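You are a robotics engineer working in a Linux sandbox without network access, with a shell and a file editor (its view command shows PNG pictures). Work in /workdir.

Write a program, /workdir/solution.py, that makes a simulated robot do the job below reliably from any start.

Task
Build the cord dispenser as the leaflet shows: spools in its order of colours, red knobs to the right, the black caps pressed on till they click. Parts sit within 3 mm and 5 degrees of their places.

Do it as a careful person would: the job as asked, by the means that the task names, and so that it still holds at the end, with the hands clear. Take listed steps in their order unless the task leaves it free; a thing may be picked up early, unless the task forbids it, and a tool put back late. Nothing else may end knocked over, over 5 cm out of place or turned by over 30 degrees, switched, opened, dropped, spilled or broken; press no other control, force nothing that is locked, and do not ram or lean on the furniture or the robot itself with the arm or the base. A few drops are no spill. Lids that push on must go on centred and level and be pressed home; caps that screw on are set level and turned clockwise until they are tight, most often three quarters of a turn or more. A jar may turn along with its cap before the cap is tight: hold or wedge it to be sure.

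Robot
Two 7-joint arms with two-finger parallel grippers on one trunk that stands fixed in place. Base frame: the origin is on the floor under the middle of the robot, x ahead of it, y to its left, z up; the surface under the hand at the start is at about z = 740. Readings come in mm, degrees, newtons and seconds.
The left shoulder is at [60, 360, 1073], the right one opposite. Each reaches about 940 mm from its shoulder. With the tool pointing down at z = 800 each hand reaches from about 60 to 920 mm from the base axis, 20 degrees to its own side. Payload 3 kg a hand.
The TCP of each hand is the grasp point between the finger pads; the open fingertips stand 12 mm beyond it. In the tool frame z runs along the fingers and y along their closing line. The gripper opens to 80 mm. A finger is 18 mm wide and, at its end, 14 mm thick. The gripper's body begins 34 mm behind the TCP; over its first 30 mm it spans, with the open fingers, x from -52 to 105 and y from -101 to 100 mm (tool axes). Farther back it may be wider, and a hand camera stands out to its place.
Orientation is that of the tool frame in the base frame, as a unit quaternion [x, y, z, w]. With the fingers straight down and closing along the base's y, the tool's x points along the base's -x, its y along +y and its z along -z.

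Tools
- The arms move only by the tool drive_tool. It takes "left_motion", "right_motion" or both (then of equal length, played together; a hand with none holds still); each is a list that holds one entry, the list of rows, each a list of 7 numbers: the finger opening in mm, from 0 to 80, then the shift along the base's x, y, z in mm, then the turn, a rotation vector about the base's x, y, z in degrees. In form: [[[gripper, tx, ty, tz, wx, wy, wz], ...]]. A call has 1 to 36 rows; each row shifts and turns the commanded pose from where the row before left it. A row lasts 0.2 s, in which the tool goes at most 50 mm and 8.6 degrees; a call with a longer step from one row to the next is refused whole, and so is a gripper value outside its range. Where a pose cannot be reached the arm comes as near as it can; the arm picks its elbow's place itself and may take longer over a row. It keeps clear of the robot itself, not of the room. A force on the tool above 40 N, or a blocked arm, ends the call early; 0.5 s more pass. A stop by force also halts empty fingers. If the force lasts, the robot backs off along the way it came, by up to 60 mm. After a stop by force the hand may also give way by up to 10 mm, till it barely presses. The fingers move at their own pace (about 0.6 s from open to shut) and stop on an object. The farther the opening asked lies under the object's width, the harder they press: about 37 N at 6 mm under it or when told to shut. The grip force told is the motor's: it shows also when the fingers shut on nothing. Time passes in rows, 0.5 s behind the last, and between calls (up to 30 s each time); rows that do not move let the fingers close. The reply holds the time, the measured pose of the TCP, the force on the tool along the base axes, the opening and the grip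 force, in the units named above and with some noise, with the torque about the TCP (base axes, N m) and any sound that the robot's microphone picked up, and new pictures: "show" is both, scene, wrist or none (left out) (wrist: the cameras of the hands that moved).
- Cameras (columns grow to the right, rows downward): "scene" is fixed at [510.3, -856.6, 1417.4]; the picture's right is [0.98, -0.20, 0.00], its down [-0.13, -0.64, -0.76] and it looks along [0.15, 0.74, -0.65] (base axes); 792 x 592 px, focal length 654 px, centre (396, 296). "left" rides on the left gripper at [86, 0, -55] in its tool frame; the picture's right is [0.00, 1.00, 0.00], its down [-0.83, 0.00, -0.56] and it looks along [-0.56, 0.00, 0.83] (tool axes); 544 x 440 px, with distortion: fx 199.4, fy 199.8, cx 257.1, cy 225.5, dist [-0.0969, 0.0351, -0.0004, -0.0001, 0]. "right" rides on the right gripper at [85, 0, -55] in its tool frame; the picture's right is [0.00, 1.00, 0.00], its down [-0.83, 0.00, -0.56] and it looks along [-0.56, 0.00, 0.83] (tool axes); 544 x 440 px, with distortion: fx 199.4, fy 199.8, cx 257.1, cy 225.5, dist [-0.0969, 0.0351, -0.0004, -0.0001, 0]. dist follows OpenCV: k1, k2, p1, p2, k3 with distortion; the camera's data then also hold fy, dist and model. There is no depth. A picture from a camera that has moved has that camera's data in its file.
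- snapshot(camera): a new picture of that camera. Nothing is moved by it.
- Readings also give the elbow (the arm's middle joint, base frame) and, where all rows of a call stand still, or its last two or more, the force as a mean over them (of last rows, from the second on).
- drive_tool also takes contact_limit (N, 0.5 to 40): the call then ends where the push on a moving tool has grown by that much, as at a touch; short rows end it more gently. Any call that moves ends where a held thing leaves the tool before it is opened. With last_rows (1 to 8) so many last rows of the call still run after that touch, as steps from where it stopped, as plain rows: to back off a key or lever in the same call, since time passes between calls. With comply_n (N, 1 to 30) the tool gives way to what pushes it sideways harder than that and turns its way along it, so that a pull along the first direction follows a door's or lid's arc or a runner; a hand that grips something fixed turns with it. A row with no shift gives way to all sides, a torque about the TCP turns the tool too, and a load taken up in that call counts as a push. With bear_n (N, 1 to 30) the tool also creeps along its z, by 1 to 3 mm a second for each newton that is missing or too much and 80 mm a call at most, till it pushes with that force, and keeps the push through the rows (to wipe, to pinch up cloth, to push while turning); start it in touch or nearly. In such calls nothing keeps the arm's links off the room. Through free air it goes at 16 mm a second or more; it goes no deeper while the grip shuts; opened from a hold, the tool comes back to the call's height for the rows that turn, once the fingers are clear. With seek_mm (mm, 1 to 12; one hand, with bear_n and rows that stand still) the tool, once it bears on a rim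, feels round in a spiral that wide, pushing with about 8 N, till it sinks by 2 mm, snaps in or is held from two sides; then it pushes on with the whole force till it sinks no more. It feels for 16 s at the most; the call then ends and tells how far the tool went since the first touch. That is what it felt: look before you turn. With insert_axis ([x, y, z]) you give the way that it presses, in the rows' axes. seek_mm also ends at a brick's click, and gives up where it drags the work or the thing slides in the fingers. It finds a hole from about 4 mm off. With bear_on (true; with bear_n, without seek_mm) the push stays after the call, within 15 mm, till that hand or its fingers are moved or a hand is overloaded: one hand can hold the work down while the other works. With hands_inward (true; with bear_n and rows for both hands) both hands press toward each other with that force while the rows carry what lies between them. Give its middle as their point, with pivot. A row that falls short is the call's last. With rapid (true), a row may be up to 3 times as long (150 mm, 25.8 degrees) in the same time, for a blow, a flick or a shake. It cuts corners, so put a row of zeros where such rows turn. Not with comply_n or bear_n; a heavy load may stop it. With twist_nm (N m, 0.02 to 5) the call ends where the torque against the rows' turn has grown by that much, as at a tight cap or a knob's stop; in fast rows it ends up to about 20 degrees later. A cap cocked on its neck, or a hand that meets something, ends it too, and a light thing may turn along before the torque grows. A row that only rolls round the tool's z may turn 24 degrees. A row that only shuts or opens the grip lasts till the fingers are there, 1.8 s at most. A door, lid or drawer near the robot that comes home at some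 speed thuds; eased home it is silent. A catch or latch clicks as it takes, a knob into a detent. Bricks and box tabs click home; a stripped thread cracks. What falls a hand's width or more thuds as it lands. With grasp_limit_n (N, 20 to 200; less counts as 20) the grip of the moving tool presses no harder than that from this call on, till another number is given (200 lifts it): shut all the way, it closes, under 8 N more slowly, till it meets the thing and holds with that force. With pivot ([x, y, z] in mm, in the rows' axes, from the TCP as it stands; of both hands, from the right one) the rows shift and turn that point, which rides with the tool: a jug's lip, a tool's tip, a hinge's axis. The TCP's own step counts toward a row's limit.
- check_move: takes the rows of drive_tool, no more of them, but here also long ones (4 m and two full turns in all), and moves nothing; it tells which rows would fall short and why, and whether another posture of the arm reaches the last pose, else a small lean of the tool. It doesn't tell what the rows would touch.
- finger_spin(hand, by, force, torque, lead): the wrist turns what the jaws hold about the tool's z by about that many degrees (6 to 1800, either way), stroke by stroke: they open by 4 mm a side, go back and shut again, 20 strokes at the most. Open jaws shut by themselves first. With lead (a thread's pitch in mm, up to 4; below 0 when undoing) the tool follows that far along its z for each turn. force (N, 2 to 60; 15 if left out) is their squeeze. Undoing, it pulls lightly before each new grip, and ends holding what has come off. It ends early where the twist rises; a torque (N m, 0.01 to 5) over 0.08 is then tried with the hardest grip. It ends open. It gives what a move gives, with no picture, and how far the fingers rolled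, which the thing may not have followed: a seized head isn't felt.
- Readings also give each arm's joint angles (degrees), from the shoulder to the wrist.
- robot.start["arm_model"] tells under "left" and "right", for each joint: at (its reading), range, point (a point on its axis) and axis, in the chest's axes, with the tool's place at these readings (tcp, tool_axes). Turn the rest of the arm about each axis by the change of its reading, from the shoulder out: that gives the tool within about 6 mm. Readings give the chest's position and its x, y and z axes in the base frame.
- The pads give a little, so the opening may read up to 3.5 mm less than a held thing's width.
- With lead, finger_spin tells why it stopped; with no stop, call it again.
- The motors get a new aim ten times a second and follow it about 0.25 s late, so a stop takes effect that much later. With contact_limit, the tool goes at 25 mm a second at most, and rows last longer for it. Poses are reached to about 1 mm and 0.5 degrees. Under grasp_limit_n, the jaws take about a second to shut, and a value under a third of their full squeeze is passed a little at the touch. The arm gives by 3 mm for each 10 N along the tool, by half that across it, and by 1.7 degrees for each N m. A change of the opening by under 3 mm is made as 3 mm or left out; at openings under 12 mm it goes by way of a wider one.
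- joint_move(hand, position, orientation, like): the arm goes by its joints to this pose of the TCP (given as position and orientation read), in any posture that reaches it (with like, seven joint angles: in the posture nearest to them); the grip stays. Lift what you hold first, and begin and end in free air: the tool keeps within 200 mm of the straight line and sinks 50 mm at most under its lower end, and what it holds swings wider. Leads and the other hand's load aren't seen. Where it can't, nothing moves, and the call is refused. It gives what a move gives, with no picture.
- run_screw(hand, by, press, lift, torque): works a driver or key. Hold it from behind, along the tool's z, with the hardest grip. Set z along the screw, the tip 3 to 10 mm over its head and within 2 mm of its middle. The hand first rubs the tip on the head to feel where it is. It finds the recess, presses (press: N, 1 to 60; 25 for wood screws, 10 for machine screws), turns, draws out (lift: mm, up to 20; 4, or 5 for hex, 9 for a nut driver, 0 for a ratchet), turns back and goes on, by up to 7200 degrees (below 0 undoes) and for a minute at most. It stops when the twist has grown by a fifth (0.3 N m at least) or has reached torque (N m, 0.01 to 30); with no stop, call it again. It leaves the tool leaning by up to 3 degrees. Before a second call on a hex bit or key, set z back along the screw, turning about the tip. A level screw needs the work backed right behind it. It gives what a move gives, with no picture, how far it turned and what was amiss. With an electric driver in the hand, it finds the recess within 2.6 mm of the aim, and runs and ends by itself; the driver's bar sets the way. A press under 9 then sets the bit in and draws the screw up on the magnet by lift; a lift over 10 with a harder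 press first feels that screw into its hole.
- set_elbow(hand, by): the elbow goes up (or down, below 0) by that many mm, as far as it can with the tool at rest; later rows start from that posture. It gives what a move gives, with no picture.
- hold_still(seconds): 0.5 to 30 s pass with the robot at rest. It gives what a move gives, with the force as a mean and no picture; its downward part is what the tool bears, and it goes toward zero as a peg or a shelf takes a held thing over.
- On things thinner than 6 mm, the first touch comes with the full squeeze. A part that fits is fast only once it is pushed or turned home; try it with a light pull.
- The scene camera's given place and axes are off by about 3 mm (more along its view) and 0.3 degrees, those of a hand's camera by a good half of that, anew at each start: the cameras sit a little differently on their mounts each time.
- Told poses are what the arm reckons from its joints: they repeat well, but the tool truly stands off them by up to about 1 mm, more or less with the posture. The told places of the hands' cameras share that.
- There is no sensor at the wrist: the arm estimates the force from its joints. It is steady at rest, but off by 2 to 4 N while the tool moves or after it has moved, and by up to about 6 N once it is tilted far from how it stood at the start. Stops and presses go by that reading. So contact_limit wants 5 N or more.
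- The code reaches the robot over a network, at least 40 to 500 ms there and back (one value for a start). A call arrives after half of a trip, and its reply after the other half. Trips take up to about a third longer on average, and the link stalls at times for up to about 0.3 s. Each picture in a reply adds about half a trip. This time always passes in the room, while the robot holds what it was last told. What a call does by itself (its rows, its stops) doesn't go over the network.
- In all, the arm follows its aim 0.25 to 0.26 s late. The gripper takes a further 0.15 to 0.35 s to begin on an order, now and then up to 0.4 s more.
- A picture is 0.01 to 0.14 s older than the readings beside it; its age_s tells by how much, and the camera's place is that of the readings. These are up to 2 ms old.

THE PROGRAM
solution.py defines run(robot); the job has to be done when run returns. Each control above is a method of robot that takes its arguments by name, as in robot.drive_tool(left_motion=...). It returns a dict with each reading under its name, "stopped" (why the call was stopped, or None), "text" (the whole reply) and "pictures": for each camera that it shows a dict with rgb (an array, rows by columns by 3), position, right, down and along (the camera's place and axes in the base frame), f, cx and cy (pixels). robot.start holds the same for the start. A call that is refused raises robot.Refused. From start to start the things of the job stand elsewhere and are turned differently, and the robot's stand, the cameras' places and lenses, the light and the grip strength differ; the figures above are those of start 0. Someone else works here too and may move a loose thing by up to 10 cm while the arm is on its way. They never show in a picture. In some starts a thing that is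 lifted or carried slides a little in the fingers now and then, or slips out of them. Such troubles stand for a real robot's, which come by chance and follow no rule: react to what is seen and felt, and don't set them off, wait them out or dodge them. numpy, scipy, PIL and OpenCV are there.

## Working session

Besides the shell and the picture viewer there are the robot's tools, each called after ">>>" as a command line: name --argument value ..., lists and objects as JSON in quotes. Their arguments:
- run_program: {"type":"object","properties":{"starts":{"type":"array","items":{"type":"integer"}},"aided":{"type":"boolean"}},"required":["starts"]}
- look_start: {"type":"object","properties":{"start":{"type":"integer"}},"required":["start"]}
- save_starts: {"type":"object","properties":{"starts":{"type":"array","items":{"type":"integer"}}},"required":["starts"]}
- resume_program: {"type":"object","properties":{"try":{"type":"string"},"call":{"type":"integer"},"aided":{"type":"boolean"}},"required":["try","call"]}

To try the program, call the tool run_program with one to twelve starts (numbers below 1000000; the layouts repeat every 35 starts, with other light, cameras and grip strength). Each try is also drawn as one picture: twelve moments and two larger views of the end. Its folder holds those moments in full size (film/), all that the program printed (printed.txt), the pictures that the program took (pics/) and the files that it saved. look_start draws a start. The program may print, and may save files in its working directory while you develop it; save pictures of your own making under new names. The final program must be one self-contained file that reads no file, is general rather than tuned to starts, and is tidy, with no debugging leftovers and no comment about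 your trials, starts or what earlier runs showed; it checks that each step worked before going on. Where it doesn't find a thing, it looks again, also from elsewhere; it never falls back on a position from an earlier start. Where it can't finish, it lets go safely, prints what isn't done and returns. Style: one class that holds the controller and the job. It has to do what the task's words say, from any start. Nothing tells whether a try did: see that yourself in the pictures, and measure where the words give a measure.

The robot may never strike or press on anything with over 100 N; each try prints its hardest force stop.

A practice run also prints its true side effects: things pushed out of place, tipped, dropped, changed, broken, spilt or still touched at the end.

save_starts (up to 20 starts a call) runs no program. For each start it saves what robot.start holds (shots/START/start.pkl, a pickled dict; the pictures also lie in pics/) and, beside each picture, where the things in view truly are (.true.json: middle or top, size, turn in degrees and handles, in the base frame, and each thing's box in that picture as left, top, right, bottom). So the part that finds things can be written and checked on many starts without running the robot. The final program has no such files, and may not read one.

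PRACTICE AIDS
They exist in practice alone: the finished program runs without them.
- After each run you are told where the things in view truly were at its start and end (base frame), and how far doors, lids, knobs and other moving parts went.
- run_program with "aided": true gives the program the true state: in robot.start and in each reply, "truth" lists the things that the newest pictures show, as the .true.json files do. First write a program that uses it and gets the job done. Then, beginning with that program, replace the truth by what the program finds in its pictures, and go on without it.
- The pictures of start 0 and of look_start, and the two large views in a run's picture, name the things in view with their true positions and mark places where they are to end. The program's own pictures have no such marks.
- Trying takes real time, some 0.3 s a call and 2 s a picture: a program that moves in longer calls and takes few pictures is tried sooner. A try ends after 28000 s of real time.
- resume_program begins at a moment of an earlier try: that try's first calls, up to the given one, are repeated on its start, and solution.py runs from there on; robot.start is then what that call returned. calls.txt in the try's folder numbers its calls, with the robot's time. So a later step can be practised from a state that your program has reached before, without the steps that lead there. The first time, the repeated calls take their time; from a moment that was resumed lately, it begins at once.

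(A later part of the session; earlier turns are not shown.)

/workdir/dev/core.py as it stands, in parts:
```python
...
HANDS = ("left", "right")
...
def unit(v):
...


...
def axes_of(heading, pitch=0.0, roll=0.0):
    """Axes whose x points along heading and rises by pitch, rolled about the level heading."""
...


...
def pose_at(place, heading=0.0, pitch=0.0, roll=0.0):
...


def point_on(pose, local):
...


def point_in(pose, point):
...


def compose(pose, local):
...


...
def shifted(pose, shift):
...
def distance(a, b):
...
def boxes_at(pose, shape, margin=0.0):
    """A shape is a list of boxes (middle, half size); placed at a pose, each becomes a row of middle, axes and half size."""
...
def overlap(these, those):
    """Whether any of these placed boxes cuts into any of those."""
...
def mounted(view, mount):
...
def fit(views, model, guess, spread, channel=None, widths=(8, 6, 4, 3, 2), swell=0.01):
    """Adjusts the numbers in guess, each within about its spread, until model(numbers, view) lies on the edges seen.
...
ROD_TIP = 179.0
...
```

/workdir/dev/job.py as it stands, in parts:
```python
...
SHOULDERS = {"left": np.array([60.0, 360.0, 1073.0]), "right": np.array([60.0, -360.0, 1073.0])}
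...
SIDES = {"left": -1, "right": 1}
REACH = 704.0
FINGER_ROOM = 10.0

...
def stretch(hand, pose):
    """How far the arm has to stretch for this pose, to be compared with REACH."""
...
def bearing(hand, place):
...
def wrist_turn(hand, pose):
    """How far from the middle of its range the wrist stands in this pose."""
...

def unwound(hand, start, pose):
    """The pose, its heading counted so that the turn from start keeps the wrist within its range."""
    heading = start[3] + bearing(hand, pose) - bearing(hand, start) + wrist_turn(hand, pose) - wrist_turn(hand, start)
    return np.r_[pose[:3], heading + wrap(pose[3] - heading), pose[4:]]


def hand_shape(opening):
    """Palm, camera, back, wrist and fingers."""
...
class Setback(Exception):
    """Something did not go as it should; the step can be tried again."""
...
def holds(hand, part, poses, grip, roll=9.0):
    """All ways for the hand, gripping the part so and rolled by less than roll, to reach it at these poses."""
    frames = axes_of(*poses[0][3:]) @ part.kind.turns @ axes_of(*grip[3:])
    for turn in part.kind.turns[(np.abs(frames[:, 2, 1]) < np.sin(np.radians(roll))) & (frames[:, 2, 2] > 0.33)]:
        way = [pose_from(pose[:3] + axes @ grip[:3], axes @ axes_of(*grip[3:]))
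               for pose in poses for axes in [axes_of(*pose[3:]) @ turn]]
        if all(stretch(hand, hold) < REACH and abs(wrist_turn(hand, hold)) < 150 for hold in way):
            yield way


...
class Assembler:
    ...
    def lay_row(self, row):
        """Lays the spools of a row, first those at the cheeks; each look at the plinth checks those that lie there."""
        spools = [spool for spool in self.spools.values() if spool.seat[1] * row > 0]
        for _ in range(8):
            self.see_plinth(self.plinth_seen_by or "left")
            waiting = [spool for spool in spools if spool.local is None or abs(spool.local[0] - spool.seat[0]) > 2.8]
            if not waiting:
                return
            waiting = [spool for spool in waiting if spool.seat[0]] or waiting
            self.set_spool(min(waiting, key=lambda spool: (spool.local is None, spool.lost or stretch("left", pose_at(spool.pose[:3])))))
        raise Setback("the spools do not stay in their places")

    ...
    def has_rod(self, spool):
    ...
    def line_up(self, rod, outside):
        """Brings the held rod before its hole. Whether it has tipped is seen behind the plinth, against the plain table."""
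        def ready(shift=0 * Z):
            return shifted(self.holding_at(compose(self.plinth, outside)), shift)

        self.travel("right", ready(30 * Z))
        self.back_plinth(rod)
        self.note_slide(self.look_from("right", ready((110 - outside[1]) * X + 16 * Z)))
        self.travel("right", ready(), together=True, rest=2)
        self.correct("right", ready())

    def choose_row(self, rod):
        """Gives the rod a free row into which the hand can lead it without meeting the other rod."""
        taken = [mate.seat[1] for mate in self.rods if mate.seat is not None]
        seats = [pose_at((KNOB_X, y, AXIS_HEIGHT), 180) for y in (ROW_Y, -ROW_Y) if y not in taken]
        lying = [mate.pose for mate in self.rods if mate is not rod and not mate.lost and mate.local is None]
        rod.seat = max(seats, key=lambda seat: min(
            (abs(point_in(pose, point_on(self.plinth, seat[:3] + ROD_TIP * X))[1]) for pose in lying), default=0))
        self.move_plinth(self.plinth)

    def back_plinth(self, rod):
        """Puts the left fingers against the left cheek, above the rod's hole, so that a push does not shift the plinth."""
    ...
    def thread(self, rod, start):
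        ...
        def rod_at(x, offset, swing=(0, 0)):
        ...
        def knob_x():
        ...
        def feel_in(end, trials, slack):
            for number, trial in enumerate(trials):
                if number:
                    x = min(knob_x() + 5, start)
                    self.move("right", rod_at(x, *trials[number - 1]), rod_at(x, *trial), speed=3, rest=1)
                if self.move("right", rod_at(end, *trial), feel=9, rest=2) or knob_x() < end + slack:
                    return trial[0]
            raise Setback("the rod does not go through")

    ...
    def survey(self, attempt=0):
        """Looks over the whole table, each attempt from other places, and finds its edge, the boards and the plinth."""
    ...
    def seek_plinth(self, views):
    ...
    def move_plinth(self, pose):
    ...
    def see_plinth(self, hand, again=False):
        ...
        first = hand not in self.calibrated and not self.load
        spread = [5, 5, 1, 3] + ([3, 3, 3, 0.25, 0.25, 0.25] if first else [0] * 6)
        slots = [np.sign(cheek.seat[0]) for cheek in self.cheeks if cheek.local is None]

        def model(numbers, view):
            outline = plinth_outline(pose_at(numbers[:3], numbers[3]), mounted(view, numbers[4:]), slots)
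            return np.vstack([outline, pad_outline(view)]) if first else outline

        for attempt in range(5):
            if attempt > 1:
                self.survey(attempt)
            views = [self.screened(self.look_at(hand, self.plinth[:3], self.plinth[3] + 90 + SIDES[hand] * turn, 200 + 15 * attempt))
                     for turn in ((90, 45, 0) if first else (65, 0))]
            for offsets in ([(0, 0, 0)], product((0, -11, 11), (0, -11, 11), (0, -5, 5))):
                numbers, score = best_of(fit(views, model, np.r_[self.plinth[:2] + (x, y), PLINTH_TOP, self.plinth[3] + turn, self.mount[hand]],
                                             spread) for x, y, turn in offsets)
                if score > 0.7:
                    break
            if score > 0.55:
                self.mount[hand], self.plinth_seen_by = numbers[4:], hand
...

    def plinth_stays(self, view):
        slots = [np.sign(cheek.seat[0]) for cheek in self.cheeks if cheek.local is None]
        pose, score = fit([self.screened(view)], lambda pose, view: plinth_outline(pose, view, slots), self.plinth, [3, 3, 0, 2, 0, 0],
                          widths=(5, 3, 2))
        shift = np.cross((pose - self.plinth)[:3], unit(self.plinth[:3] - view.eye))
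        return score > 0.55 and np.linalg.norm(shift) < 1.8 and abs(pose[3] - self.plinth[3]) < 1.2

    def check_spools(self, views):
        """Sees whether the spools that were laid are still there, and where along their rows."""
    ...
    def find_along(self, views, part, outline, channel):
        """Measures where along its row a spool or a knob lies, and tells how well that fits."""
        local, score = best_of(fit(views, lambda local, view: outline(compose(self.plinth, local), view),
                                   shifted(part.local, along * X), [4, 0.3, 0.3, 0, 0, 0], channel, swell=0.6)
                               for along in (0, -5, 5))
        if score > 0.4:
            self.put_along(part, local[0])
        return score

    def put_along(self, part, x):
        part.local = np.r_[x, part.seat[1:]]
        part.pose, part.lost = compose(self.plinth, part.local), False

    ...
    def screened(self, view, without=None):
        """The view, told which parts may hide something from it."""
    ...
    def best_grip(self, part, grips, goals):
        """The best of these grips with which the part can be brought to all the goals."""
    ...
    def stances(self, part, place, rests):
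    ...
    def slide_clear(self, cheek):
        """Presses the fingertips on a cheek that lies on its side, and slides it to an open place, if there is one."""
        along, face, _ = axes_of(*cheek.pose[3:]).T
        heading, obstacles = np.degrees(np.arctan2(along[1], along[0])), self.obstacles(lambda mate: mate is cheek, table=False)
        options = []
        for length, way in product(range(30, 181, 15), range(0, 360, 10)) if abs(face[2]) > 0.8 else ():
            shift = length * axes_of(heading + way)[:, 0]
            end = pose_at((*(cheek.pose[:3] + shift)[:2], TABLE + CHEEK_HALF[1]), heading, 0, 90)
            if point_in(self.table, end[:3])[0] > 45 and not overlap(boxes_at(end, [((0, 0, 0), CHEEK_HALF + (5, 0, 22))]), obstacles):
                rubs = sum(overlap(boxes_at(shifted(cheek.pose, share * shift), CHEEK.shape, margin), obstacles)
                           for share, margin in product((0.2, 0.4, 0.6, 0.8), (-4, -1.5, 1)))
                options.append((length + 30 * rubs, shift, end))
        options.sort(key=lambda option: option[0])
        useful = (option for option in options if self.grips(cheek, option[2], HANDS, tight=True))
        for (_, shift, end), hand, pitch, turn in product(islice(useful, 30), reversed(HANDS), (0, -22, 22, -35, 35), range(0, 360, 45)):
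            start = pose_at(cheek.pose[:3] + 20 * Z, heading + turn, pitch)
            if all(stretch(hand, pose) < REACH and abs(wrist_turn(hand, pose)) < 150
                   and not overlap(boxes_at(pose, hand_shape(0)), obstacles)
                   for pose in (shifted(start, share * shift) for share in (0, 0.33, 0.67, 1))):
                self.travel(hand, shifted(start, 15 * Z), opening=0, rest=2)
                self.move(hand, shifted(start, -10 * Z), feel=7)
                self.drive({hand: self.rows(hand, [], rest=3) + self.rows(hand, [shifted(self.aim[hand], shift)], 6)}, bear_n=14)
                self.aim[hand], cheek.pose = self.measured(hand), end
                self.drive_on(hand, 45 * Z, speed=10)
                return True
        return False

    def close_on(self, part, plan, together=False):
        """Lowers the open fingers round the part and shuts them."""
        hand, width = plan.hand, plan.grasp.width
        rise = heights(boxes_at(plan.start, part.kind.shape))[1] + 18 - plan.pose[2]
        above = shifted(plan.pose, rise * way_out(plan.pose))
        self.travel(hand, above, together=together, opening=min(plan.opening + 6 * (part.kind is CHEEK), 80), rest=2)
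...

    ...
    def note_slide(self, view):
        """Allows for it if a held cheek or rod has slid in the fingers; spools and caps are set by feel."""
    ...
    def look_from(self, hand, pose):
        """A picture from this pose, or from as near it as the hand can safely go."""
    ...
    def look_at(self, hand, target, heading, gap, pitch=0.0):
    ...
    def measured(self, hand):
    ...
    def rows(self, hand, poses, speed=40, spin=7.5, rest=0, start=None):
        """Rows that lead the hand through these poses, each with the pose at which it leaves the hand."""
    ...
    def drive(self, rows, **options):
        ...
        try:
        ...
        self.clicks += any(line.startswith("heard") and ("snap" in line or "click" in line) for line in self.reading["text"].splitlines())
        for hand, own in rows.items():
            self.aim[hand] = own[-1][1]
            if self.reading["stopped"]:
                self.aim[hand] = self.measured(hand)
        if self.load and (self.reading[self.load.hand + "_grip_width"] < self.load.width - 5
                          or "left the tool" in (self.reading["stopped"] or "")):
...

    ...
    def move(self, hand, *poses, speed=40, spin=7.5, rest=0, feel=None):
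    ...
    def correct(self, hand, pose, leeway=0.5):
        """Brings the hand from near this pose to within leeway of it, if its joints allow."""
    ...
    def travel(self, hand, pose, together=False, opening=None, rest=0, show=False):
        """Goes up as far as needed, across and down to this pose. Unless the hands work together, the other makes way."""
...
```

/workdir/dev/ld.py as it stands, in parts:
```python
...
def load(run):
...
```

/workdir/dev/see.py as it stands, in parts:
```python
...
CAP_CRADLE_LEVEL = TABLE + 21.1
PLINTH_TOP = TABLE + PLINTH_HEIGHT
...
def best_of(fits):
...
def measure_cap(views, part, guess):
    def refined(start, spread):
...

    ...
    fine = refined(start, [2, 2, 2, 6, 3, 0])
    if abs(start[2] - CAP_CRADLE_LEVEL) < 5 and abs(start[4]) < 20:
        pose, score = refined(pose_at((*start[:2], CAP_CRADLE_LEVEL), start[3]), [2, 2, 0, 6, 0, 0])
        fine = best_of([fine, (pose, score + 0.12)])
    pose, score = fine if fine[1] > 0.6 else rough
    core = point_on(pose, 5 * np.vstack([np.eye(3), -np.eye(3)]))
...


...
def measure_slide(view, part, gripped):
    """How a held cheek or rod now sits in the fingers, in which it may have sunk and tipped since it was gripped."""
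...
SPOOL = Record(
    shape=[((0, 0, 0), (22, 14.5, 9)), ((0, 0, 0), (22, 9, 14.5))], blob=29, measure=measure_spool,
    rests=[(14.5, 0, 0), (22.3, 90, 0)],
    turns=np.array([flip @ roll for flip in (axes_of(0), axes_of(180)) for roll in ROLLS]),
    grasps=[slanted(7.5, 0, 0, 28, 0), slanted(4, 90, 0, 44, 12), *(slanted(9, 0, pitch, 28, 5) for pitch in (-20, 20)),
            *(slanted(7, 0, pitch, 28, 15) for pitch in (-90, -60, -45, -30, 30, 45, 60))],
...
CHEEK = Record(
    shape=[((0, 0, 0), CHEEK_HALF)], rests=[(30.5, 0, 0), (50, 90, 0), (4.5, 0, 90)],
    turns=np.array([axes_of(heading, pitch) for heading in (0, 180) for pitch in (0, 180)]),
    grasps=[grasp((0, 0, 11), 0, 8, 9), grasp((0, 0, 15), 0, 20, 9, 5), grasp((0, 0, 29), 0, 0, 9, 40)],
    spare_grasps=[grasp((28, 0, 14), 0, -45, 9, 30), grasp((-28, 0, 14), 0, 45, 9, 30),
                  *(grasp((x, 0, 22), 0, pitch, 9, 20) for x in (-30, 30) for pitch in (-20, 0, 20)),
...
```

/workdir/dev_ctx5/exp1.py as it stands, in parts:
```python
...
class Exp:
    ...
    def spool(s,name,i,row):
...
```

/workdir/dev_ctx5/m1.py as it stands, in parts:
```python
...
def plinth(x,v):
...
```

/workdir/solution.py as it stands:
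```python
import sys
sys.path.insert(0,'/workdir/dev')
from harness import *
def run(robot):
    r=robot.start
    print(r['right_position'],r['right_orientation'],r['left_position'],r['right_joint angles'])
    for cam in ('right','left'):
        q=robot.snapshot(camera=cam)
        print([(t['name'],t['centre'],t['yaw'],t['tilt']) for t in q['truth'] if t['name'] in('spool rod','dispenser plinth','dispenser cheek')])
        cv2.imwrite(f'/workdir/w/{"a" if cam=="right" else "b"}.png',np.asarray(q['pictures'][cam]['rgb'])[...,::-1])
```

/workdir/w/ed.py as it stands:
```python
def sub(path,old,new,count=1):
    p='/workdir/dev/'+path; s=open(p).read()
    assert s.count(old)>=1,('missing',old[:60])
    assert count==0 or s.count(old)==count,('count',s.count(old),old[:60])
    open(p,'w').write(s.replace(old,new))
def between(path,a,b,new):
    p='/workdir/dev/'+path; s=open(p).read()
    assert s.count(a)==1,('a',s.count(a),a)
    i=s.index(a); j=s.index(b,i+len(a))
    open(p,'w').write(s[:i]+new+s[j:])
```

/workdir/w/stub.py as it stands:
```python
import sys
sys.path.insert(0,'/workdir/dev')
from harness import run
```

```bash
cd /workdir/w; cp -r ../dev /workdir/w/dev_bak_046; cat bench.py; cat ev.sh; cat st.sh; cat tr.sh; cat ../dev/harness.py
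```

```text
"""Offline: random resting poses of a dropped part, and whether fetch finds a route."""
import sys,time,collections; sys.path.insert(0,'/workdir/dev')
from harness import *
class Sim(Assembler):
    def locate(s,part): part.rough=False
    def pick(s,part,g): s.did.append(f'{part.name[4:7]}:{g.hand[0]}{g.grasp.pose[[0,2,3,4]].astype(int)}{"T" if g.opening<g.grasp.width+9 else ""}'); s.p=part; part.local=None
    def set_down(s,rest): s.p.pose=settled(s.p,rest); s.did.append(f'>{rest.astype(int)}')
    def slide_plinth(s,site): s.did+=['plinth',str((site-s.plinth)[:2].astype(int))]; s.move_plinth(site)
    def travel(s,hand,pose,**k): s.aim[hand]=pose
    def move(s,*a,**k): pass
    def drive(s,*a,**k): s.did+=['drag',str(sum(np.array(r[1:3]) for r,_ in list(a[0].values())[0]).astype(int))]
    def measured(s,hand): return s.aim[hand]
def level(s,p,r):
    for b,half,top in ((s.plinth,PLINTH_HALF,775),(s.spool_board,SPOOL_BOARD_HALF,750.8 if r>12 else 748),(s.rod_board,ROD_BOARD_HALF,748)):
        if (np.abs(point_in(b,p[:3])[:2])<half).all(): return top+r
    return 740+r
def drop(s,part,rng):
    ob=s.obstacles(lambda m:m is part,table=False); a=part.pose[:3].copy(); b=(part.goal if part.goal is not None else s.plinth)[:3]
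    while 1:
        stand=rng.random()<{id(SPOOL):0.12,id(CAP):0.3}.get(id(part.kind),0)
        r=(22.3 if stand else 14.5) if part.kind is SPOOL else 9 if stand else 10
        p=pose_at(a+(b-a)*rng.random()+rng.normal(0,30,3),rng.uniform(-180,180),rng.choice([90,-90])*stand-2.1*(part.kind is ROD)); p[2]=level(s,p,r)
        if part.kind is CHEEK:
            flat=rng.random()<0.7; r=4.5 if flat else 30.5; p=pose_at(p[:3],part.pose[3]+rng.normal(0,15),0,90*flat); p[2]=level(s,p,r)
        hit=lambda p: overlap(boxes_at(p,part.kind.shape,-0.6),ob)
        if hit(p) or point_in(s.table,p[:3])[0]<20: continue
        if rng.random()<0.7:
            w=axes_of(p[3])[:,1]*rng.choice([-1,1])*(0.3 if part.kind is CHEEK else 1)
            for _ in range(40):
                if hit(shifted(p,w)): break
                p=shifted(p,w)
        if abs(level(s,p,r)-p[2])<1 and point_in(s.table,p[:3])[0]>15: return p
def main(kind,n,seed=0):
    rng=np.random.default_rng(seed); cnt=collections.Counter(); t0=time.time()
    runs=['033_start%d'%i for i in (4,5,8,9,10,11,12)]
    for i in range(n):
        run=runs[i%7]; calls=[]
        for l in open(f'/workdir/runs/{run}/trace.txt'):
            if ' fetch ' in l and kind in l: calls.append((int(l.split()[0]),'the '+' '.join(l.split()[3:5])))
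        call,name=calls[rng.integers(len(calls))]
        s=state(run,call,'fetch'); s.table=compose(s.table,pose_at(point_in(s.table,(s.rod_board+s.spool_board)[:3]/2)*Y)); s.__class__=Sim; s.did=[]; part=next(p for p in s.parts if p.name==name)
        for p in s.standing():
            if p.rough and p.kind in(SPOOL,CAP): p.pose[3:]=s.spool_board[3:]; p.pose[2]=765.3 if p.kind is SPOOL else 761
        for p in s.parts:
            p.untouched=p.local is None and p is not part; p.cradle=None
        part.cradle=part.pose.copy() if kind!='cheek' else None
        for p,c in zip(s.spools.values(),getattr(s,'cradles',[])):
            if p is not part and kind=='spool': p.cradle=compose(s.spool_board,c)
        part.pose=p=drop(s,part,rng)
        hands,seats={'spool':(HANDS,[part.seat]),'cap':(('left',),None),'rod':(('right',),None),'cheek':(('right','left'),[part.seat])}[kind]
        if kind=='cap': seats=[shifted(part.seat,-2*X),shifted(part.seat,-20*X)]
        if kind=='rod': seats=[part.seat,shifted(part.seat,(ROD_TIP+28)*X)]
        t=time.time()
        try: s.fetch(part,hands,seats); r=f'ok{len(s.did)//2}'
        except Setback: r='FAIL'
        cnt[r]+=1
        if r=='FAIL' or '-v' in sys.argv: print(i,run,call,name,p,'plinth',point_in(s.plinth,p[:3])[:2],'board',point_in(s.spool_board,p[:3])[:2],r,' '.join(s.did)[:150],f'{time.time()-t:.1f}s')
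    print(cnt,f'{time.time()-t0:.0f}s')
if __name__=='__main__': main(sys.argv[1],int(sys.argv[2]))
#!/bin/bash
# ev.sh RUNPREFIX : setbacks and verdicts
for f in /workdir/runs/$1*/trace.txt; do echo "$(basename $(dirname $f)): $(grep SETBACK $f | sed 's/^ *\([0-9]*\) .*SETBACK \(the \)\?/\1:/' | cut -c1-55 | tr '\n' '|') $(grep VERDICT $f | sed 's/.*VERDICT//; s/|.*//' | cut -c1-120)"; done
#!/bin/bash
# st.sh run from to : story only
awk -v a=${2:-0} -v b=${3:-99999} '$1+0>=a && $1+0<=b' /workdir/runs/$1/trace.txt | grep -A1 --no-group-separator "locate \|close_on\|set_down\|SETBACK\|slide_\|make_room\|DROP\|heard\|stopped\|force" | grep "true-est.*yaw\|close_on\|set_down\|SETBACK\|slide_\|make_room\|DROP\|heard\|stopped\|force" | sed 's/^ *\([0-9]*\) *[0-9.]* */\1 /; s/  */ /g; s/\[ /[/g; s/\. / /g' | cut -c1-${4:-150}
#!/bin/bash
# tr.sh run from to
awk -v a=${2:-0} -v b=${3:-99999} '$1+0>=a && $1+0<=b' /workdir/runs/$1/trace.txt | grep -v "measure \[\|examine \|plinth_stays v\|= True\|^.\{12\} *= \[ *[0-9]\|note_slide v\|bring_plinth $" | cut -c1-${4:-200}
"""Dev only: traces the job, logs views and truth, prints a verdict."""
import pickle,traceback,functools,time
import job
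from job import *
np.set_printoptions(precision=1,suppress=True,linewidth=250)
NAMES=dict(cherry='red',canary='yellow',iris='purple',fern='green',cobalt='blue',tangerine='orange')
def short(a):
    if isinstance(a,Record):
        if hasattr(a,'name'): return a.name[4:]
        if hasattr(a,'cost'): return f'plan({a.hand} {a.grasp.pose} at {a.pose} cost {a.cost:.0f})'
        if hasattr(a,'rgb'): return f'v{getattr(a,"n","")}'
        return '..'
    if isinstance(a,(list,tuple)): return '['+' '.join(map(short,a))+']'
    if callable(a): return getattr(a,'__name__','f')
    if isinstance(a,(float,np.floating)): return f'{a:.2f}'
    return str(a)
TRACED='find_parts read_order set_cheek ease_in bring_plinth set_spool set_rod thread centre_rod set_cap slip_on press_home survey see_plinth plinth_stays cheek_stands locate examine facing_bore fetch close_on note_slide set_down let_go lose recover back_plinth put_finger nudge press_down finish cheek_error make_room slide_clear slide_plinth'.split()
import io
KINDS=dict(SPOOL=SPOOL,CAP=CAP,ROD=ROD,CHEEK=CHEEK)
def dumps(o):
    f=io.BytesIO(); p=pickle.Pickler(f); p.persistent_id=lambda x: next((n for n,k in KINDS.items() if k is x),None); p.dump(o); return f.getvalue()
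def state(run,call,name=None):
    c,n,b=[e for e in pickle.load(open(f'/workdir/runs/{run}/states.pkl','rb')) if e[0]<=call and name in(None,e[1])][-1]
    u=pickle.Unpickler(io.BytesIO(b)); u.persistent_load=KINDS.get; s=Assembler.__new__(Assembler); s.__dict__.update(u.load()); return s
class Traced(Assembler):
    def __init__(s,robot):
        s.f=open('trace.txt','w'); s.depth=0; s.log=[]; s.calls=0; s.truth={}; s.events=[]; s.states=[]; s.last=None
        s.note(robot.start)
        for name in ("measure_slide","measure_cheek"):
            setattr(job,name,s.wrapf(name,getattr(job,name)))
        for k in (SPOOL,CAP,ROD): k.measure=s.wrapf('measure',k.measure)
        super().__init__(robot)
    def wrapf(s,name,f):
        def g(*a):
            r=f(*a); s.say(f'{name} {short(a[0])} {short(a[1]) if name=="measure_cheek" else ""} -> {short(r)}'); return r
        return g
    def say(s,t): s.f.write(f'{s.calls:4d} {getattr(s,"reading",{}).get("time_s",0):6.1f} '+' '*s.depth+t+'\n'); s.f.flush()
    def note(s,r):
        for n in set(t['name'] for t in r.get('truth') or []):
            new=[t for t in r['truth'] if t['name']==n]; old=s.truth.get(n,[])
            if len(new)==1 and len(old)==2: new.append(max(old,key=lambda t:np.linalg.norm(np.subtract(t['centre'],new[0]['centre']))))
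            s.truth[n]=new
    def true_of(s,part,near):
        n={v:k+' cord spool' for k,v in NAMES.items()}[part.colour] if part.kind is SPOOL else 'rod cap' if part.kind is CAP else 'spool rod' if part.kind is ROD else 'dispenser cheek'
        c=point_on(near,(85,0,0)) if part.kind is ROD else near[:3]
        if n not in s.truth: return ''
        t=min(s.truth[n],key=lambda t:distance(np.array(t['centre']),c))
        return f'true-est {point_in(pose_at(c,*near[3:]),t["centre"])} yaw {t["yaw"]} tilt {t["tilt"]}'
    def drive(s,rows,**o):
        s.calls+=1
        try: return super().drive(rows,**o)
        finally:
            r=s.reading; s.note(r); heard=[l for l in r['text'].split('\n') if l.startswith('heard')]
            if r['stopped'] or heard or s.loud: s.say('  '+' '.join(f'{h} {s.measured(h)} F {r[h+"_force"]} w {r[h+"_grip_width"]}' for h in rows)+f' {(r["stopped"] or "")[:70]} {heard or ""}')
            for h in rows:
                if len(rows)==1 and 'contact_limit' not in o and distance(s.aim[h],s.measured(h))>2.5 and not any(rows[h][-1][0][1:]) : s.say(f'  OFF {h} aim {s.aim[h]} by {s.measured(h)-s.aim[h]} j {np.round(r[h+"_joint angles"])} '+' '.join(l for l in r['text'].split('\n') if ': [' not in l and 'grip_w' not in l and 'finger_f' not in l and 'time_s' not in l)[:200])
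            if s.watch and s.loud:
                q=s.robot.snapshot(camera=s.watch_cam or list(rows)[0]); s.note(q)
                s.say('     '+' | '.join(f'{t["name"].split()[-1]} {np.round(point_in(s.plinth,t["centre"])).astype(int)} {t["tilt"]} {t.get("foot_top_z")}' for t in q['truth'] if any(t['name'].endswith(w) for w in s.watch) and distance(np.array(t['centre']),s.plinth)<125))
    drops={}; patience=8
    def play(s,hand,rows,feel=None,show=False):
        """drops: part name -> share of its next long carry at which the fingers open."""
        L=s.load
        if L and L.hand==hand and L.part.name in s.drops and not feel and np.linalg.norm((rows[-1][1]-s.aim[hand])[:2])>45:
            moving=[i for i,(r,_) in enumerate(rows) if np.hypot(r[1],r[2])>1]
            k=moving[int(s.drops.pop(L.part.name)*len(moving))]
            if k<30:
                rows=[([L.width+14 if i>=max(k-2,0) else r[0],*r[1:]],p) for i,(r,p) in enumerate(rows[:k+2])]
                s.say(f'DROP {L.part.name} row {k}'); s.load=None; s.drive({hand:rows}); s.load=L
                s.opening[hand]=0; s.lose(); s.drive({hand:s.rows(hand,[],rest=3)})
                raise Setback(f'{L.part.name} was dropped')
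        return super().play(hand,rows,feel,show)
    loud=False; watch=(); watch_cam=None
    def span(s,left):
        r=super().span(left); s.say(f'span {r:.1f} F {s.reading["left_force"]} {s.reading["right_force"]}'); return r
    def view(s,hand):
        v=super().view(hand); r=s.reading; v.n=len(s.log)
        s.log.append(dict(tag=s.last,h=hand,pic=r['pictures'][hand],read={k:x for k,x in r.items() if k!='pictures'},mount=s.mount[hand].copy(),gains=s.gains[hand],call=s.calls,
            plinth=None if s.plinth is None else s.plinth.copy(),load=s.load and dict(name=s.load.part.name,held=s.load.held,gripped=s.load.gripped)))
        return v
    def after(s,name,a):
        if name=='see_plinth' and 'dispenser plinth' in s.truth:
            t=s.truth['dispenser plinth'][0]; return f' plinth {s.plinth[:4]} true-est {np.r_[t["centre"][:2],t["yaw"]]-s.plinth[[0,1,3]]} '+' '.join(f'{p.colour} {p.local[:4]}' for p in s.spools.values() if p.local is not None)
        if name=='locate': return f' {a[0].pose} '+s.true_of(a[0],a[0].pose)
        if name in('note_slide','arrive') and s.load: return f' held-gripped {relative(s.load.gripped,s.load.held)} '+s.true_of(s.load.part,compose(s.measured(s.load.hand),s.load.held))
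        if name=='close_on': return f' w {s.reading[a[1].hand+"_grip_width"]}'
        return ''
    def verdict(s):
        if not s.truth: return 'no truth'
        for cam in ('scene','left','right'): s.note(s.robot.snapshot(camera=cam))
        t=s.truth['dispenser plinth'][0]; P=pose_at((*t['centre'][:2],768),t['yaw']); out=[]; worst=0; far=0
        def err(t,c,tilt):
            e=point_in(P,t['centre'])-c; return np.linalg.norm(e),e,max(abs(t['tilt']-tilt),abs(wrap(t['yaw']-P[3],90)))
        for n,c,tilt in [('dispenser cheek',(x,0,13.7),0) for x in (73.5,-73.5)]+[(k+' cord spool',(45.7*i,y,14.3),90) for k,i,y in [('fern',-1,28),('cobalt',0,28),('iris',1,28),('cherry',-1,-28),('tangerine',0,-28),('canary',1,-28)]]+[(n,(x,y,13.8),90) for n,x in (('spool rod',3.8),('rod cap',-89.2)) for y in (28,-28)]:
            d,e,a=min((err(t,c,tilt) for t in s.truth[n]),key=lambda r:r[0]); s.say(f'{n} {e} {a}'); worst=max(worst,d)
            if d>30: far+=1
            elif d>2.4 or a>3: out.append(f'{n} {e} {a:.0f}')
        return f'worst {worst:.1f} far {far} '+'; '.join(out)
class Abort(BaseException): pass
def trace(name):
    f=getattr(Assembler,name)
    def g(s,*a,**k):
        if name=='see_plinth' and s.plinth_seen_by==a[0] and not k: return None
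        if name in('fetch','bring_plinth','recover','close_on'): s.states.append((s.calls,name,dumps({k:v for k,v in s.__dict__.items() if k not in('robot','f','log','states','reading') and not callable(v)})))
        s.say(name+' '+' '.join(map(short,a))); s.depth+=1; last,s.last=s.last,name
        try:
            r=f(s,*a,**k); x=s.after(name,a)
            if x or r is not None: s.say('= '+('' if r is None else short(r))+x)
            return r
        except Setback as e:
            if not hasattr(e,'told'): e.told=1; s.say(f'SETBACK {e}'); s.events.append(f'{s.calls}:{str(e)[:45]}')
            if len(s.events)>s.patience: raise Abort('too many setbacks')
            raise
        except Exception as e:
            if not hasattr(e,'told'): e.told=1; s.say('SETBACK BUG '+traceback.format_exc()); s.events.append(f'{s.calls}:BUG'); print('BUG',repr(e))
            raise
        finally: s.depth-=1; s.last=last
    setattr(Traced,name,g)
for n in TRACED: trace(n)
def run(robot,cls=Traced):
    s=cls(robot)
    try: s.build()
    except (Exception,Abort): s.say(traceback.format_exc()); print('CRASH',traceback.format_exc()[-200:])
    try: v=s.verdict()
    except Exception as e: v=repr(e)
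    s.say(f'VERDICT {v} | {s.events}'); print(v[:200],len(s.events))
    pickle.dump(s.log,open('data.pkl','wb')); pickle.dump(s.states,open('states.pkl','wb'))
def resume(robot,run,call,script,name=None,watch=()):
    """script(s) is run from the state saved at that call; watch: true things to print after each call."""
    old=state(run,call,name); assert old.calls==call,old.calls
    s=Traced.__new__(Traced); s.__dict__.update(old.__dict__)
    s.robot,s.reading,s.f,s.log,s.states,s.depth,s.events=robot,robot.start,open('trace.txt','w'),[],[],0,[]
    job.measure_slide=s.wrapf('measure_slide',job.measure_slide)
    for k in (SPOOL,CAP,ROD): k.measure=s.wrapf('measure',k.measure)
    s.watch=watch
    try: script(s)
    except (Exception,Abort): s.say(traceback.format_exc()); print('CRASH',traceback.format_exc()[-200:])
    try: v=s.verdict()
    except Exception as e: v=repr(e)
    s.say(f'VERDICT {v} | {s.events}'); print(v[:300],s.events[:6])
    pickle.dump(s.log,open('data.pkl','wb')); pickle.dump(s.states,open('states.pkl','wb'))
```

```bash
cd /workdir/w; (python3 bench.py cheek 42; python3 bench.py spool 42; python3 bench.py cap 42; python3 bench.py rod 42) 2>&1 | cut -c1-160 > b_before.txt; cat b_before.txt
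```

```text
Counter({'ok1': 17, 'ok0': 17, 'ok2': 6, 'ok3': 2}) 38s
23 033_start8 71 the purple spool [ 772.8  -24.5  754.5 -125.2    0.     0. ] plinth [  2.5 115.1] board [194.5 -17.2] FAIL plinth [-27   1] 1.8s
Counter({'ok0': 27, 'ok1': 13, 'FAIL': 1, 'ok2': 1}) 23s
1 033_start5 219 the second cap [ 672.    73.5  749.  -169.8   90.     0. ] plinth [-203.5   16.2] board [ 96.5 -68. ] FAIL plinth [ -6 -71] 3.8s
22 033_start5 219 the second cap [633.   73.4 749.   77.9 -90.    0. ] plinth [-203.4  -46.7] board [  96.6 -107. ] FAIL plinth [ 17 -71] 3.9s
Counter({'ok1': 23, 'ok0': 15, 'FAIL': 2, 'ok4': 1, 'ok3': 1}) 63s
Counter({'ok1': 29, 'ok0': 7, 'ok3': 4, 'ok2': 2}) 17s
```

```bash
cd /workdir/w; cat > e1.py <<'EOF'
from ed import *
# 1
between('job.py','''        self.travel("right", ready(30 * Z))
''','''    def choose_row''','''        self.travel("right", ready(30 * Z))
        self.back_plinth(rod)
        for _ in range(3):
            self.note_slide(self.look_from("right", ready((110 - outside[1]) * X + 16 * Z)))
            view = self.travel("right", ready(), together=True, show=True)
            held, _ = measure_slide(view, rod, self.load.gripped)
            if distance(point_on(held, ROD_TIP * X), point_on(self.load.held, ROD_TIP * X)) < 2.5:
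                break
        self.correct("right", ready())

''')
# 2
sub('job.py','''        for hand, own in rows.items():
            self.aim[hand] = own[-1][1]
            if self.reading["stopped"]:
                self.aim[hand] = self.measured(hand)
''','''        for hand, own in rows.items():
            self.aim[hand] = own[-1][1]
        if self.reading["stopped"]:
            self.aim = {hand: self.measured(hand) for hand in HANDS}
''')
sub('job.py','''                if self.move("right", rod_at(end, *trial), feel=9, rest=2) or knob_x() < end + slack:
                    return trial[0]
''','''                backing = self.measured("left")
                if self.move("right", rod_at(end, *trial), feel=9, rest=2):
                    return trial[0]
                yielded = point_in(self.plinth, self.measured("left")[:3]) - point_in(self.plinth, backing[:3])
                self.move_plinth(compose(self.plinth, pose_at(yielded * X)))
                if knob_x() < end + slack:
                    return trial[0]
''')
# 3
between('job.py','''        for attempt in range(5):
            if attempt > 1:
                self.survey(attempt)
''','''    def plinth_stays''','''        for attempt in range(6):
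            if attempt > 2:
                self.survey(attempt)
            views = [self.screened(self.look_at(hand, self.plinth[:3], self.plinth[3] + 90 + SIDES[hand] * turn, 200 + 12 * attempt))
                     for turn in ((90, 45, 0) if first else (65, 0))]
            for offsets, turns in (((0,), (0,)), ((0, -11, 11), (0, -5, 5)), ((0, -11, 11, -22, 22), (0, -5, 5))):
                numbers, score = best_of(
                    fit(views, model, np.r_[self.plinth[:2] + (x, y), PLINTH_TOP, self.plinth[3] + turn, self.mount[hand]], spread)
                    for x, y, turn in product(offsets, offsets, turns))
                if score > 0.7:
                    break
            if score < 0.55:
                self.seek_plinth([mounted(views[-1], self.mount[hand])])
                continue
            sure = score > 0.7 or score > 0.62 and distance(numbers, self.plinth) < 8
            self.move_plinth(pose_at(numbers[:3], numbers[3]))
            if sure or attempt > 2:
                self.mount[hand], self.plinth_seen_by = numbers[4:], hand
                self.calibrated |= {hand} if first else set()
                views = [mounted(view, self.mount[hand]) for view in views]
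                self.check_spools(views)
                return views
        raise Setback("the plinth is not to be found")

''')
# 4
sub('job.py','''            waiting = [spool for spool in spools if spool.local is None or abs(spool.local[0] - spool.seat[0]) > 2.8]
''','''            waiting = [spool for spool in spools
                       if spool.local is None or abs(spool.local[0] - spool.seat[0]) > 2.8 and not self.has_rod(spool)]
''')
between('job.py','''        local, score = best_of(fit(views, lambda local, view: outline(compose(self.plinth, local), view),
''','''    def put_along''','''        starts = [shifted(part.local, along * X) for along in (0, -5, 5)] + [part.seat] * int(distance(part.local, part.seat) > 3)
        local, score = best_of(fit(views, lambda local, view: outline(compose(self.plinth, local), view), start,
                                   [4, 0.3, 0.3, 0, 0, 0], channel, swell=0.6) for start in starts)
        if score > 0.4 and not (part.kind is SPOOL and self.has_rod(part) and distance(local, part.seat) > 6):
            self.put_along(part, local[0])
        return score

''')
# 5
between('see.py','''    if abs(start[2] - CAP_CRADLE_LEVEL) < 5 and abs(start[4]) < 20:
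''','''    pose, score = fine if''','''    if abs(start[2] - CAP_CRADLE_LEVEL) < 5:
        pose, score = best_of(refined(pose_at((*start[:2], CAP_CRADLE_LEVEL), heading), [2, 2, 0, 6, 0, 0])
                              for heading in ([start[3]] if abs(start[4]) < 20 else range(0, 180, 15)))
        fine = best_of([fine, (pose, score + 0.12)])
''')
# 6
sub('job.py','''def unwound(hand, start, pose):''','''def wrist_flips(hand, pose):
    """Whether the fingers would point above the forearm's line, so that the wrist had to flip over."""
    up = axes_of(*pose[3:])[:, 2]
    wrist, span = pose[:3] + 207 * up, np.clip(stretch(hand, pose), 300, 715)
    slope = (np.arccos((FOREARM ** 2 + span ** 2 - UPPER_ARM ** 2) / (2 * FOREARM * span))
             - np.arcsin(unit(wrist - SHOULDERS[hand])[2]))
    _, aside, below = up @ axes_of(bearing(hand, wrist), -np.degrees(slope) - 12)
    return below < 0.15 - 0.45 * abs(aside)


def unwound(hand, start, pose):''')
sub('job.py','''REACH = 704.0
''','''UPPER_ARM, FOREARM, REACH = 327.0, 393.0, 704.0
''')
sub('job.py','''        if all(stretch(hand, hold) < REACH and abs(wrist_turn(hand, hold)) < 150 for hold in way):
''','''        if all(reaches(hand, hold) for hold in way):
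''')
sub('job.py','''            if all(stretch(hand, pose) < REACH and abs(wrist_turn(hand, pose)) < 150
                   and not overlap(boxes_at(pose, hand_shape(0)), obstacles)
''','''            if all(reaches(hand, pose) and not overlap(boxes_at(pose, hand_shape(0)), obstacles)
''')
sub('job.py','''def unwound(hand, start, pose):''','''def reaches(hand, pose):
    return stretch(hand, pose) < REACH and abs(wrist_turn(hand, pose)) < 150 and not wrist_flips(hand, pose)


def unwound(hand, start, pose):''')
EOF
python3 e1.py; (python3 bench.py cheek 42; python3 bench.py spool 42; python3 bench.py cap 42; python3 bench.py rod 42) 2>&1 | cut -c1-160
```

```text
24 033_start9 29 the left cheek [665.5 -48.6 779.5   2.5   0.   90. ] plinth [ 26.  -19.5] board [ 218.6 -124.5] FAIL drag [149   6] drag [ 3 29] drag [-1 29] d
Counter({'ok0': 17, 'ok1': 16, 'ok2': 4, 'ok3': 2, 'ok4': 1, 'FAIL': 1, 'ok5': 1}) 97s
23 033_start8 71 the purple spool [ 772.8  -24.5  754.5 -125.2    0.     0. ] plinth [  2.5 115.1] board [194.5 -17.2] FAIL plinth [-27   1] 1.9s
Counter({'ok0': 26, 'ok1': 13, 'ok2': 2, 'FAIL': 1}) 30s
1 033_start5 219 the second cap [ 672.    73.5  749.  -169.8   90.     0. ] plinth [-203.5   16.2] board [ 96.5 -68. ] FAIL plinth [ -6 -71] 4.2s
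22 033_start5 219 the second cap [633.   73.4 749.   77.9 -90.    0. ] plinth [-203.4  -46.7] board [  96.6 -107. ] FAIL plinth [ 17 -71] 4.2s
Counter({'ok1': 24, 'ok0': 14, 'FAIL': 2, 'ok4': 1, 'ok3': 1}) 78s
Counter({'ok1': 29, 'ok0': 7, 'ok3': 4, 'ok2': 2}) 22s
```

```bash
cd /workdir/w; python3 bench.py cheek 42 -v 2>&1 | grep -v "ok0\|ok1" | sed 's/  */ /g' | cut -c1-290
```

```text
0 033_start4 30 the left cheek [ 759.3 -210.4 744.5 3.4 0. 90. ] plinth [139.5 98.4] board [328.4 -32.7] ok2 drag [29 1] lef:r[ 0 0 20 0] >[ 650 -219 790 0 90 0] lef:l[ 0 15 0 20] 6.1s
9 033_start8 33 the left cheek [ 766.1 -210.2 744.5 3.6 0. 90. ] plinth [186.3 83.4] board [380.2 -23.9] ok4 drag [13 26] drag [29 7] lef:r[ 0 0 20 0] >[ 670 -172 790 0 90 0] lef:l[ 28 14 0 -45] >[ 670 -172 770 0 0 0] lef:r[ 0 29 0 7.9s
21 033_start4 30 the left cheek [ 768.3 -208.6 744.5 18. 0. 90. ] plinth [137.5 107.3] board [326.6 -23.7] ok2 drag [28 9] lef:r[ 0 0 20 0] >[650 261 790 0 90 0] lef:r[-30 22 0 20] 7.0s
23 033_start8 33 the left cheek [ 745.6 -273. 752.5 23.4 0. 90. ] plinth [249.3 63.6] board [443. -44.4] ok3 drag [-49 75] drag [-28 8] lef:l[ 32 0 -48 0] >[ 670 -172 790 90 90 0] lef:r[-30 22 0 20] 5.8s
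24 033_start9 29 the left cheek [665.5 -48.6 779.5 2.5 0. 90. ] plinth [ 26. -19.5] board [ 218.6 -124.5] FAIL drag [149 6] drag [ 3 29] drag [-1 29] drag [ -9 -28] drag [ 9 28] drag [ -9 -28] drag [ 9 28] 28.4s
31 033_start9 8 the right cheek [ 771.3 -214.8 744.5 -5.4 0. 90. ] plinth [148.7 37.2] board [384.8 -18.7] ok2 drag [101 26] rig:r[-32 0 20 0] >[ 750 -200 790 0 90 0] rig:l[-30 22 0 20] 1.2s
37 033_start8 8 the right cheek [ 737.2 -103. 779.5 14.9 0. 90. ] plinth [ 30.8 -29.3] board [273. -52.8] ok2 rig:l[ 32 0 -48 0] >[670 -64 790 90 90 0] rig:l[ 0 15 0 20] >[650 -16 770 90 0 0] rig:r[ 0 11 0 8] 1.2s
38 033_start9 29 the left cheek [ 757. -149.9 744.5 1.5 0. 90. ] plinth [125.4 74.1] board [319.9 -33. ] ok5 drag [-22 -19] drag [29 0] drag [29 0] lef:r[ 0 0 20 0] >[ 730 -152 790 0 90 0] lef:l[ 28 14 0 -45] >[ 650 -176 770 0 0 0] l 19.9s
39 033_start10 31 the left cheek [ 756.2 -180.8 744.5 -11. 0. 90. ] plinth [146.5 78.7] board [350.8 16.2] ok3 drag [-28 -9] lef:r[-32 0 0 0] >[ 600 -186 744 0 0 90] lef:l[ 32 0 -48 0] >[ 600 -186 790 90 90 0] lef:r[ 0 15 0 20] 11.2s
```

```bash
cd /workdir/w; cat > e1.py <<'EOF'
from ed import *
sub('job.py','''        useful = (option for option in options if self.grips(cheek, option[2], HANDS, tight=True))
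''','''        useful = (option for option in options if self.can_stand_up(cheek, option[2]))
''')
sub('job.py','''    def close_on(self, part, plan, together=False):''','''    def can_stand_up(self, cheek, pose):
        grips = self.grips(cheek, pose, HANDS, tight=True)
        return any(self.best_grip(cheek, grips, [stance]) for stance in self.stances(cheek, pose, CHEEK.rests[:2]))

    def close_on(self, part, plan, together=False):''')
EOF
python3 e1.py; python3 bench.py cheek 42 -v 2>&1 | grep -v "ok0\|ok1 " | sed 's/  */ /g' | cut -c1-250; python3 bench.py cheek 42 | tail -1
```

```text
0 033_start4 30 the left cheek [ 759.3 -210.4 744.5 3.4 0. 90. ] plinth [139.5 98.4] board [328.4 -32.7] ok2 drag [29 1] lef:r[ 0 0 20 0] >[ 650 -219 790 0 90 0] lef:l[ 0 15 0 20] 5.7s
9 033_start8 33 the left cheek [ 766.1 -210.2 744.5 3.6 0. 90. ] plinth [186.3 83.4] board [380.2 -23.9] ok3 drag [32 31] lef:r[ 0 0 20 0] >[ 670 -172 790 0 90 0] lef:l[ 28 14 0 -45] >[ 670 -172 770 0 0 0] lef:r[ 0 29 0 0] 4.1s
21 033_start4 30 the left cheek [ 768.3 -208.6 744.5 18. 0. 90. ] plinth [137.5 107.3] board [326.6 -23.7] ok2 drag [28 9] lef:r[ 0 0 20 0] >[650 261 790 0 90 0] lef:r[-30 22 0 20] 6.5s
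23 033_start8 33 the left cheek [ 745.6 -273. 752.5 23.4 0. 90. ] plinth [249.3 63.6] board [443. -44.4] ok2 drag [-82 87] lef:l[ 32 0 -48 0] >[ 670 -172 790 90 90 0] lef:r[-30 22 0 20] 1.6s
24 033_start9 29 the left cheek [665.5 -48.6 779.5 2.5 0. 90. ] plinth [ 26. -19.5] board [ 218.6 -124.5] FAIL 1.0s
31 033_start9 8 the right cheek [ 771.3 -214.8 744.5 -5.4 0. 90. ] plinth [148.7 37.2] board [384.8 -18.7] ok2 drag [-134 12] rig:l[-32 0 20 0] >[650 316 790 0 90 0] rig:l[-28 14 0 45] 1.1s
37 033_start8 8 the right cheek [ 737.2 -103. 779.5 14.9 0. 90. ] plinth [ 30.8 -29.3] board [273. -52.8] ok2 rig:l[ 32 0 -48 0] >[670 -64 790 90 90 0] rig:l[ 0 15 0 20] >[650 -16 770 90 0 0] rig:r[ 0 11 0 8] 1.1s
38 033_start9 29 the left cheek [ 757. -149.9 744.5 1.5 0. 90. ] plinth [125.4 74.1] board [319.9 -33. ] ok3 drag [ 35 -28] lef:r[ 0 0 20 0] >[ 710 -152 790 0 90 0] lef:l[ 28 14 0 -45] >[ 650 -176 770 0 0 0] lef:r[ 0 15 0 20] 9.9s
39 033_start10 31 the left cheek [ 756.2 -180.8 744.5 -11. 0. 90. ] plinth [146.5 78.7] board [350.8 16.2] ok2 drag [ 25 -15] lef:r[ 0 0 20 0] >[ 600 -210 790 0 90 0] lef:l[ 0 15 0 20] 6.9s
Counter({'ok0': 17, 'ok1': 16, 'ok2': 6, 'ok3': 2, 'FAIL': 1}) 54s
```

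```bash
cd /workdir; cp w/stub.py solution.py; cd w; python3 t_cap.py 2>&1 | tail -5
```

```text
71 [-0.01  0.23 -0.1 ]
```

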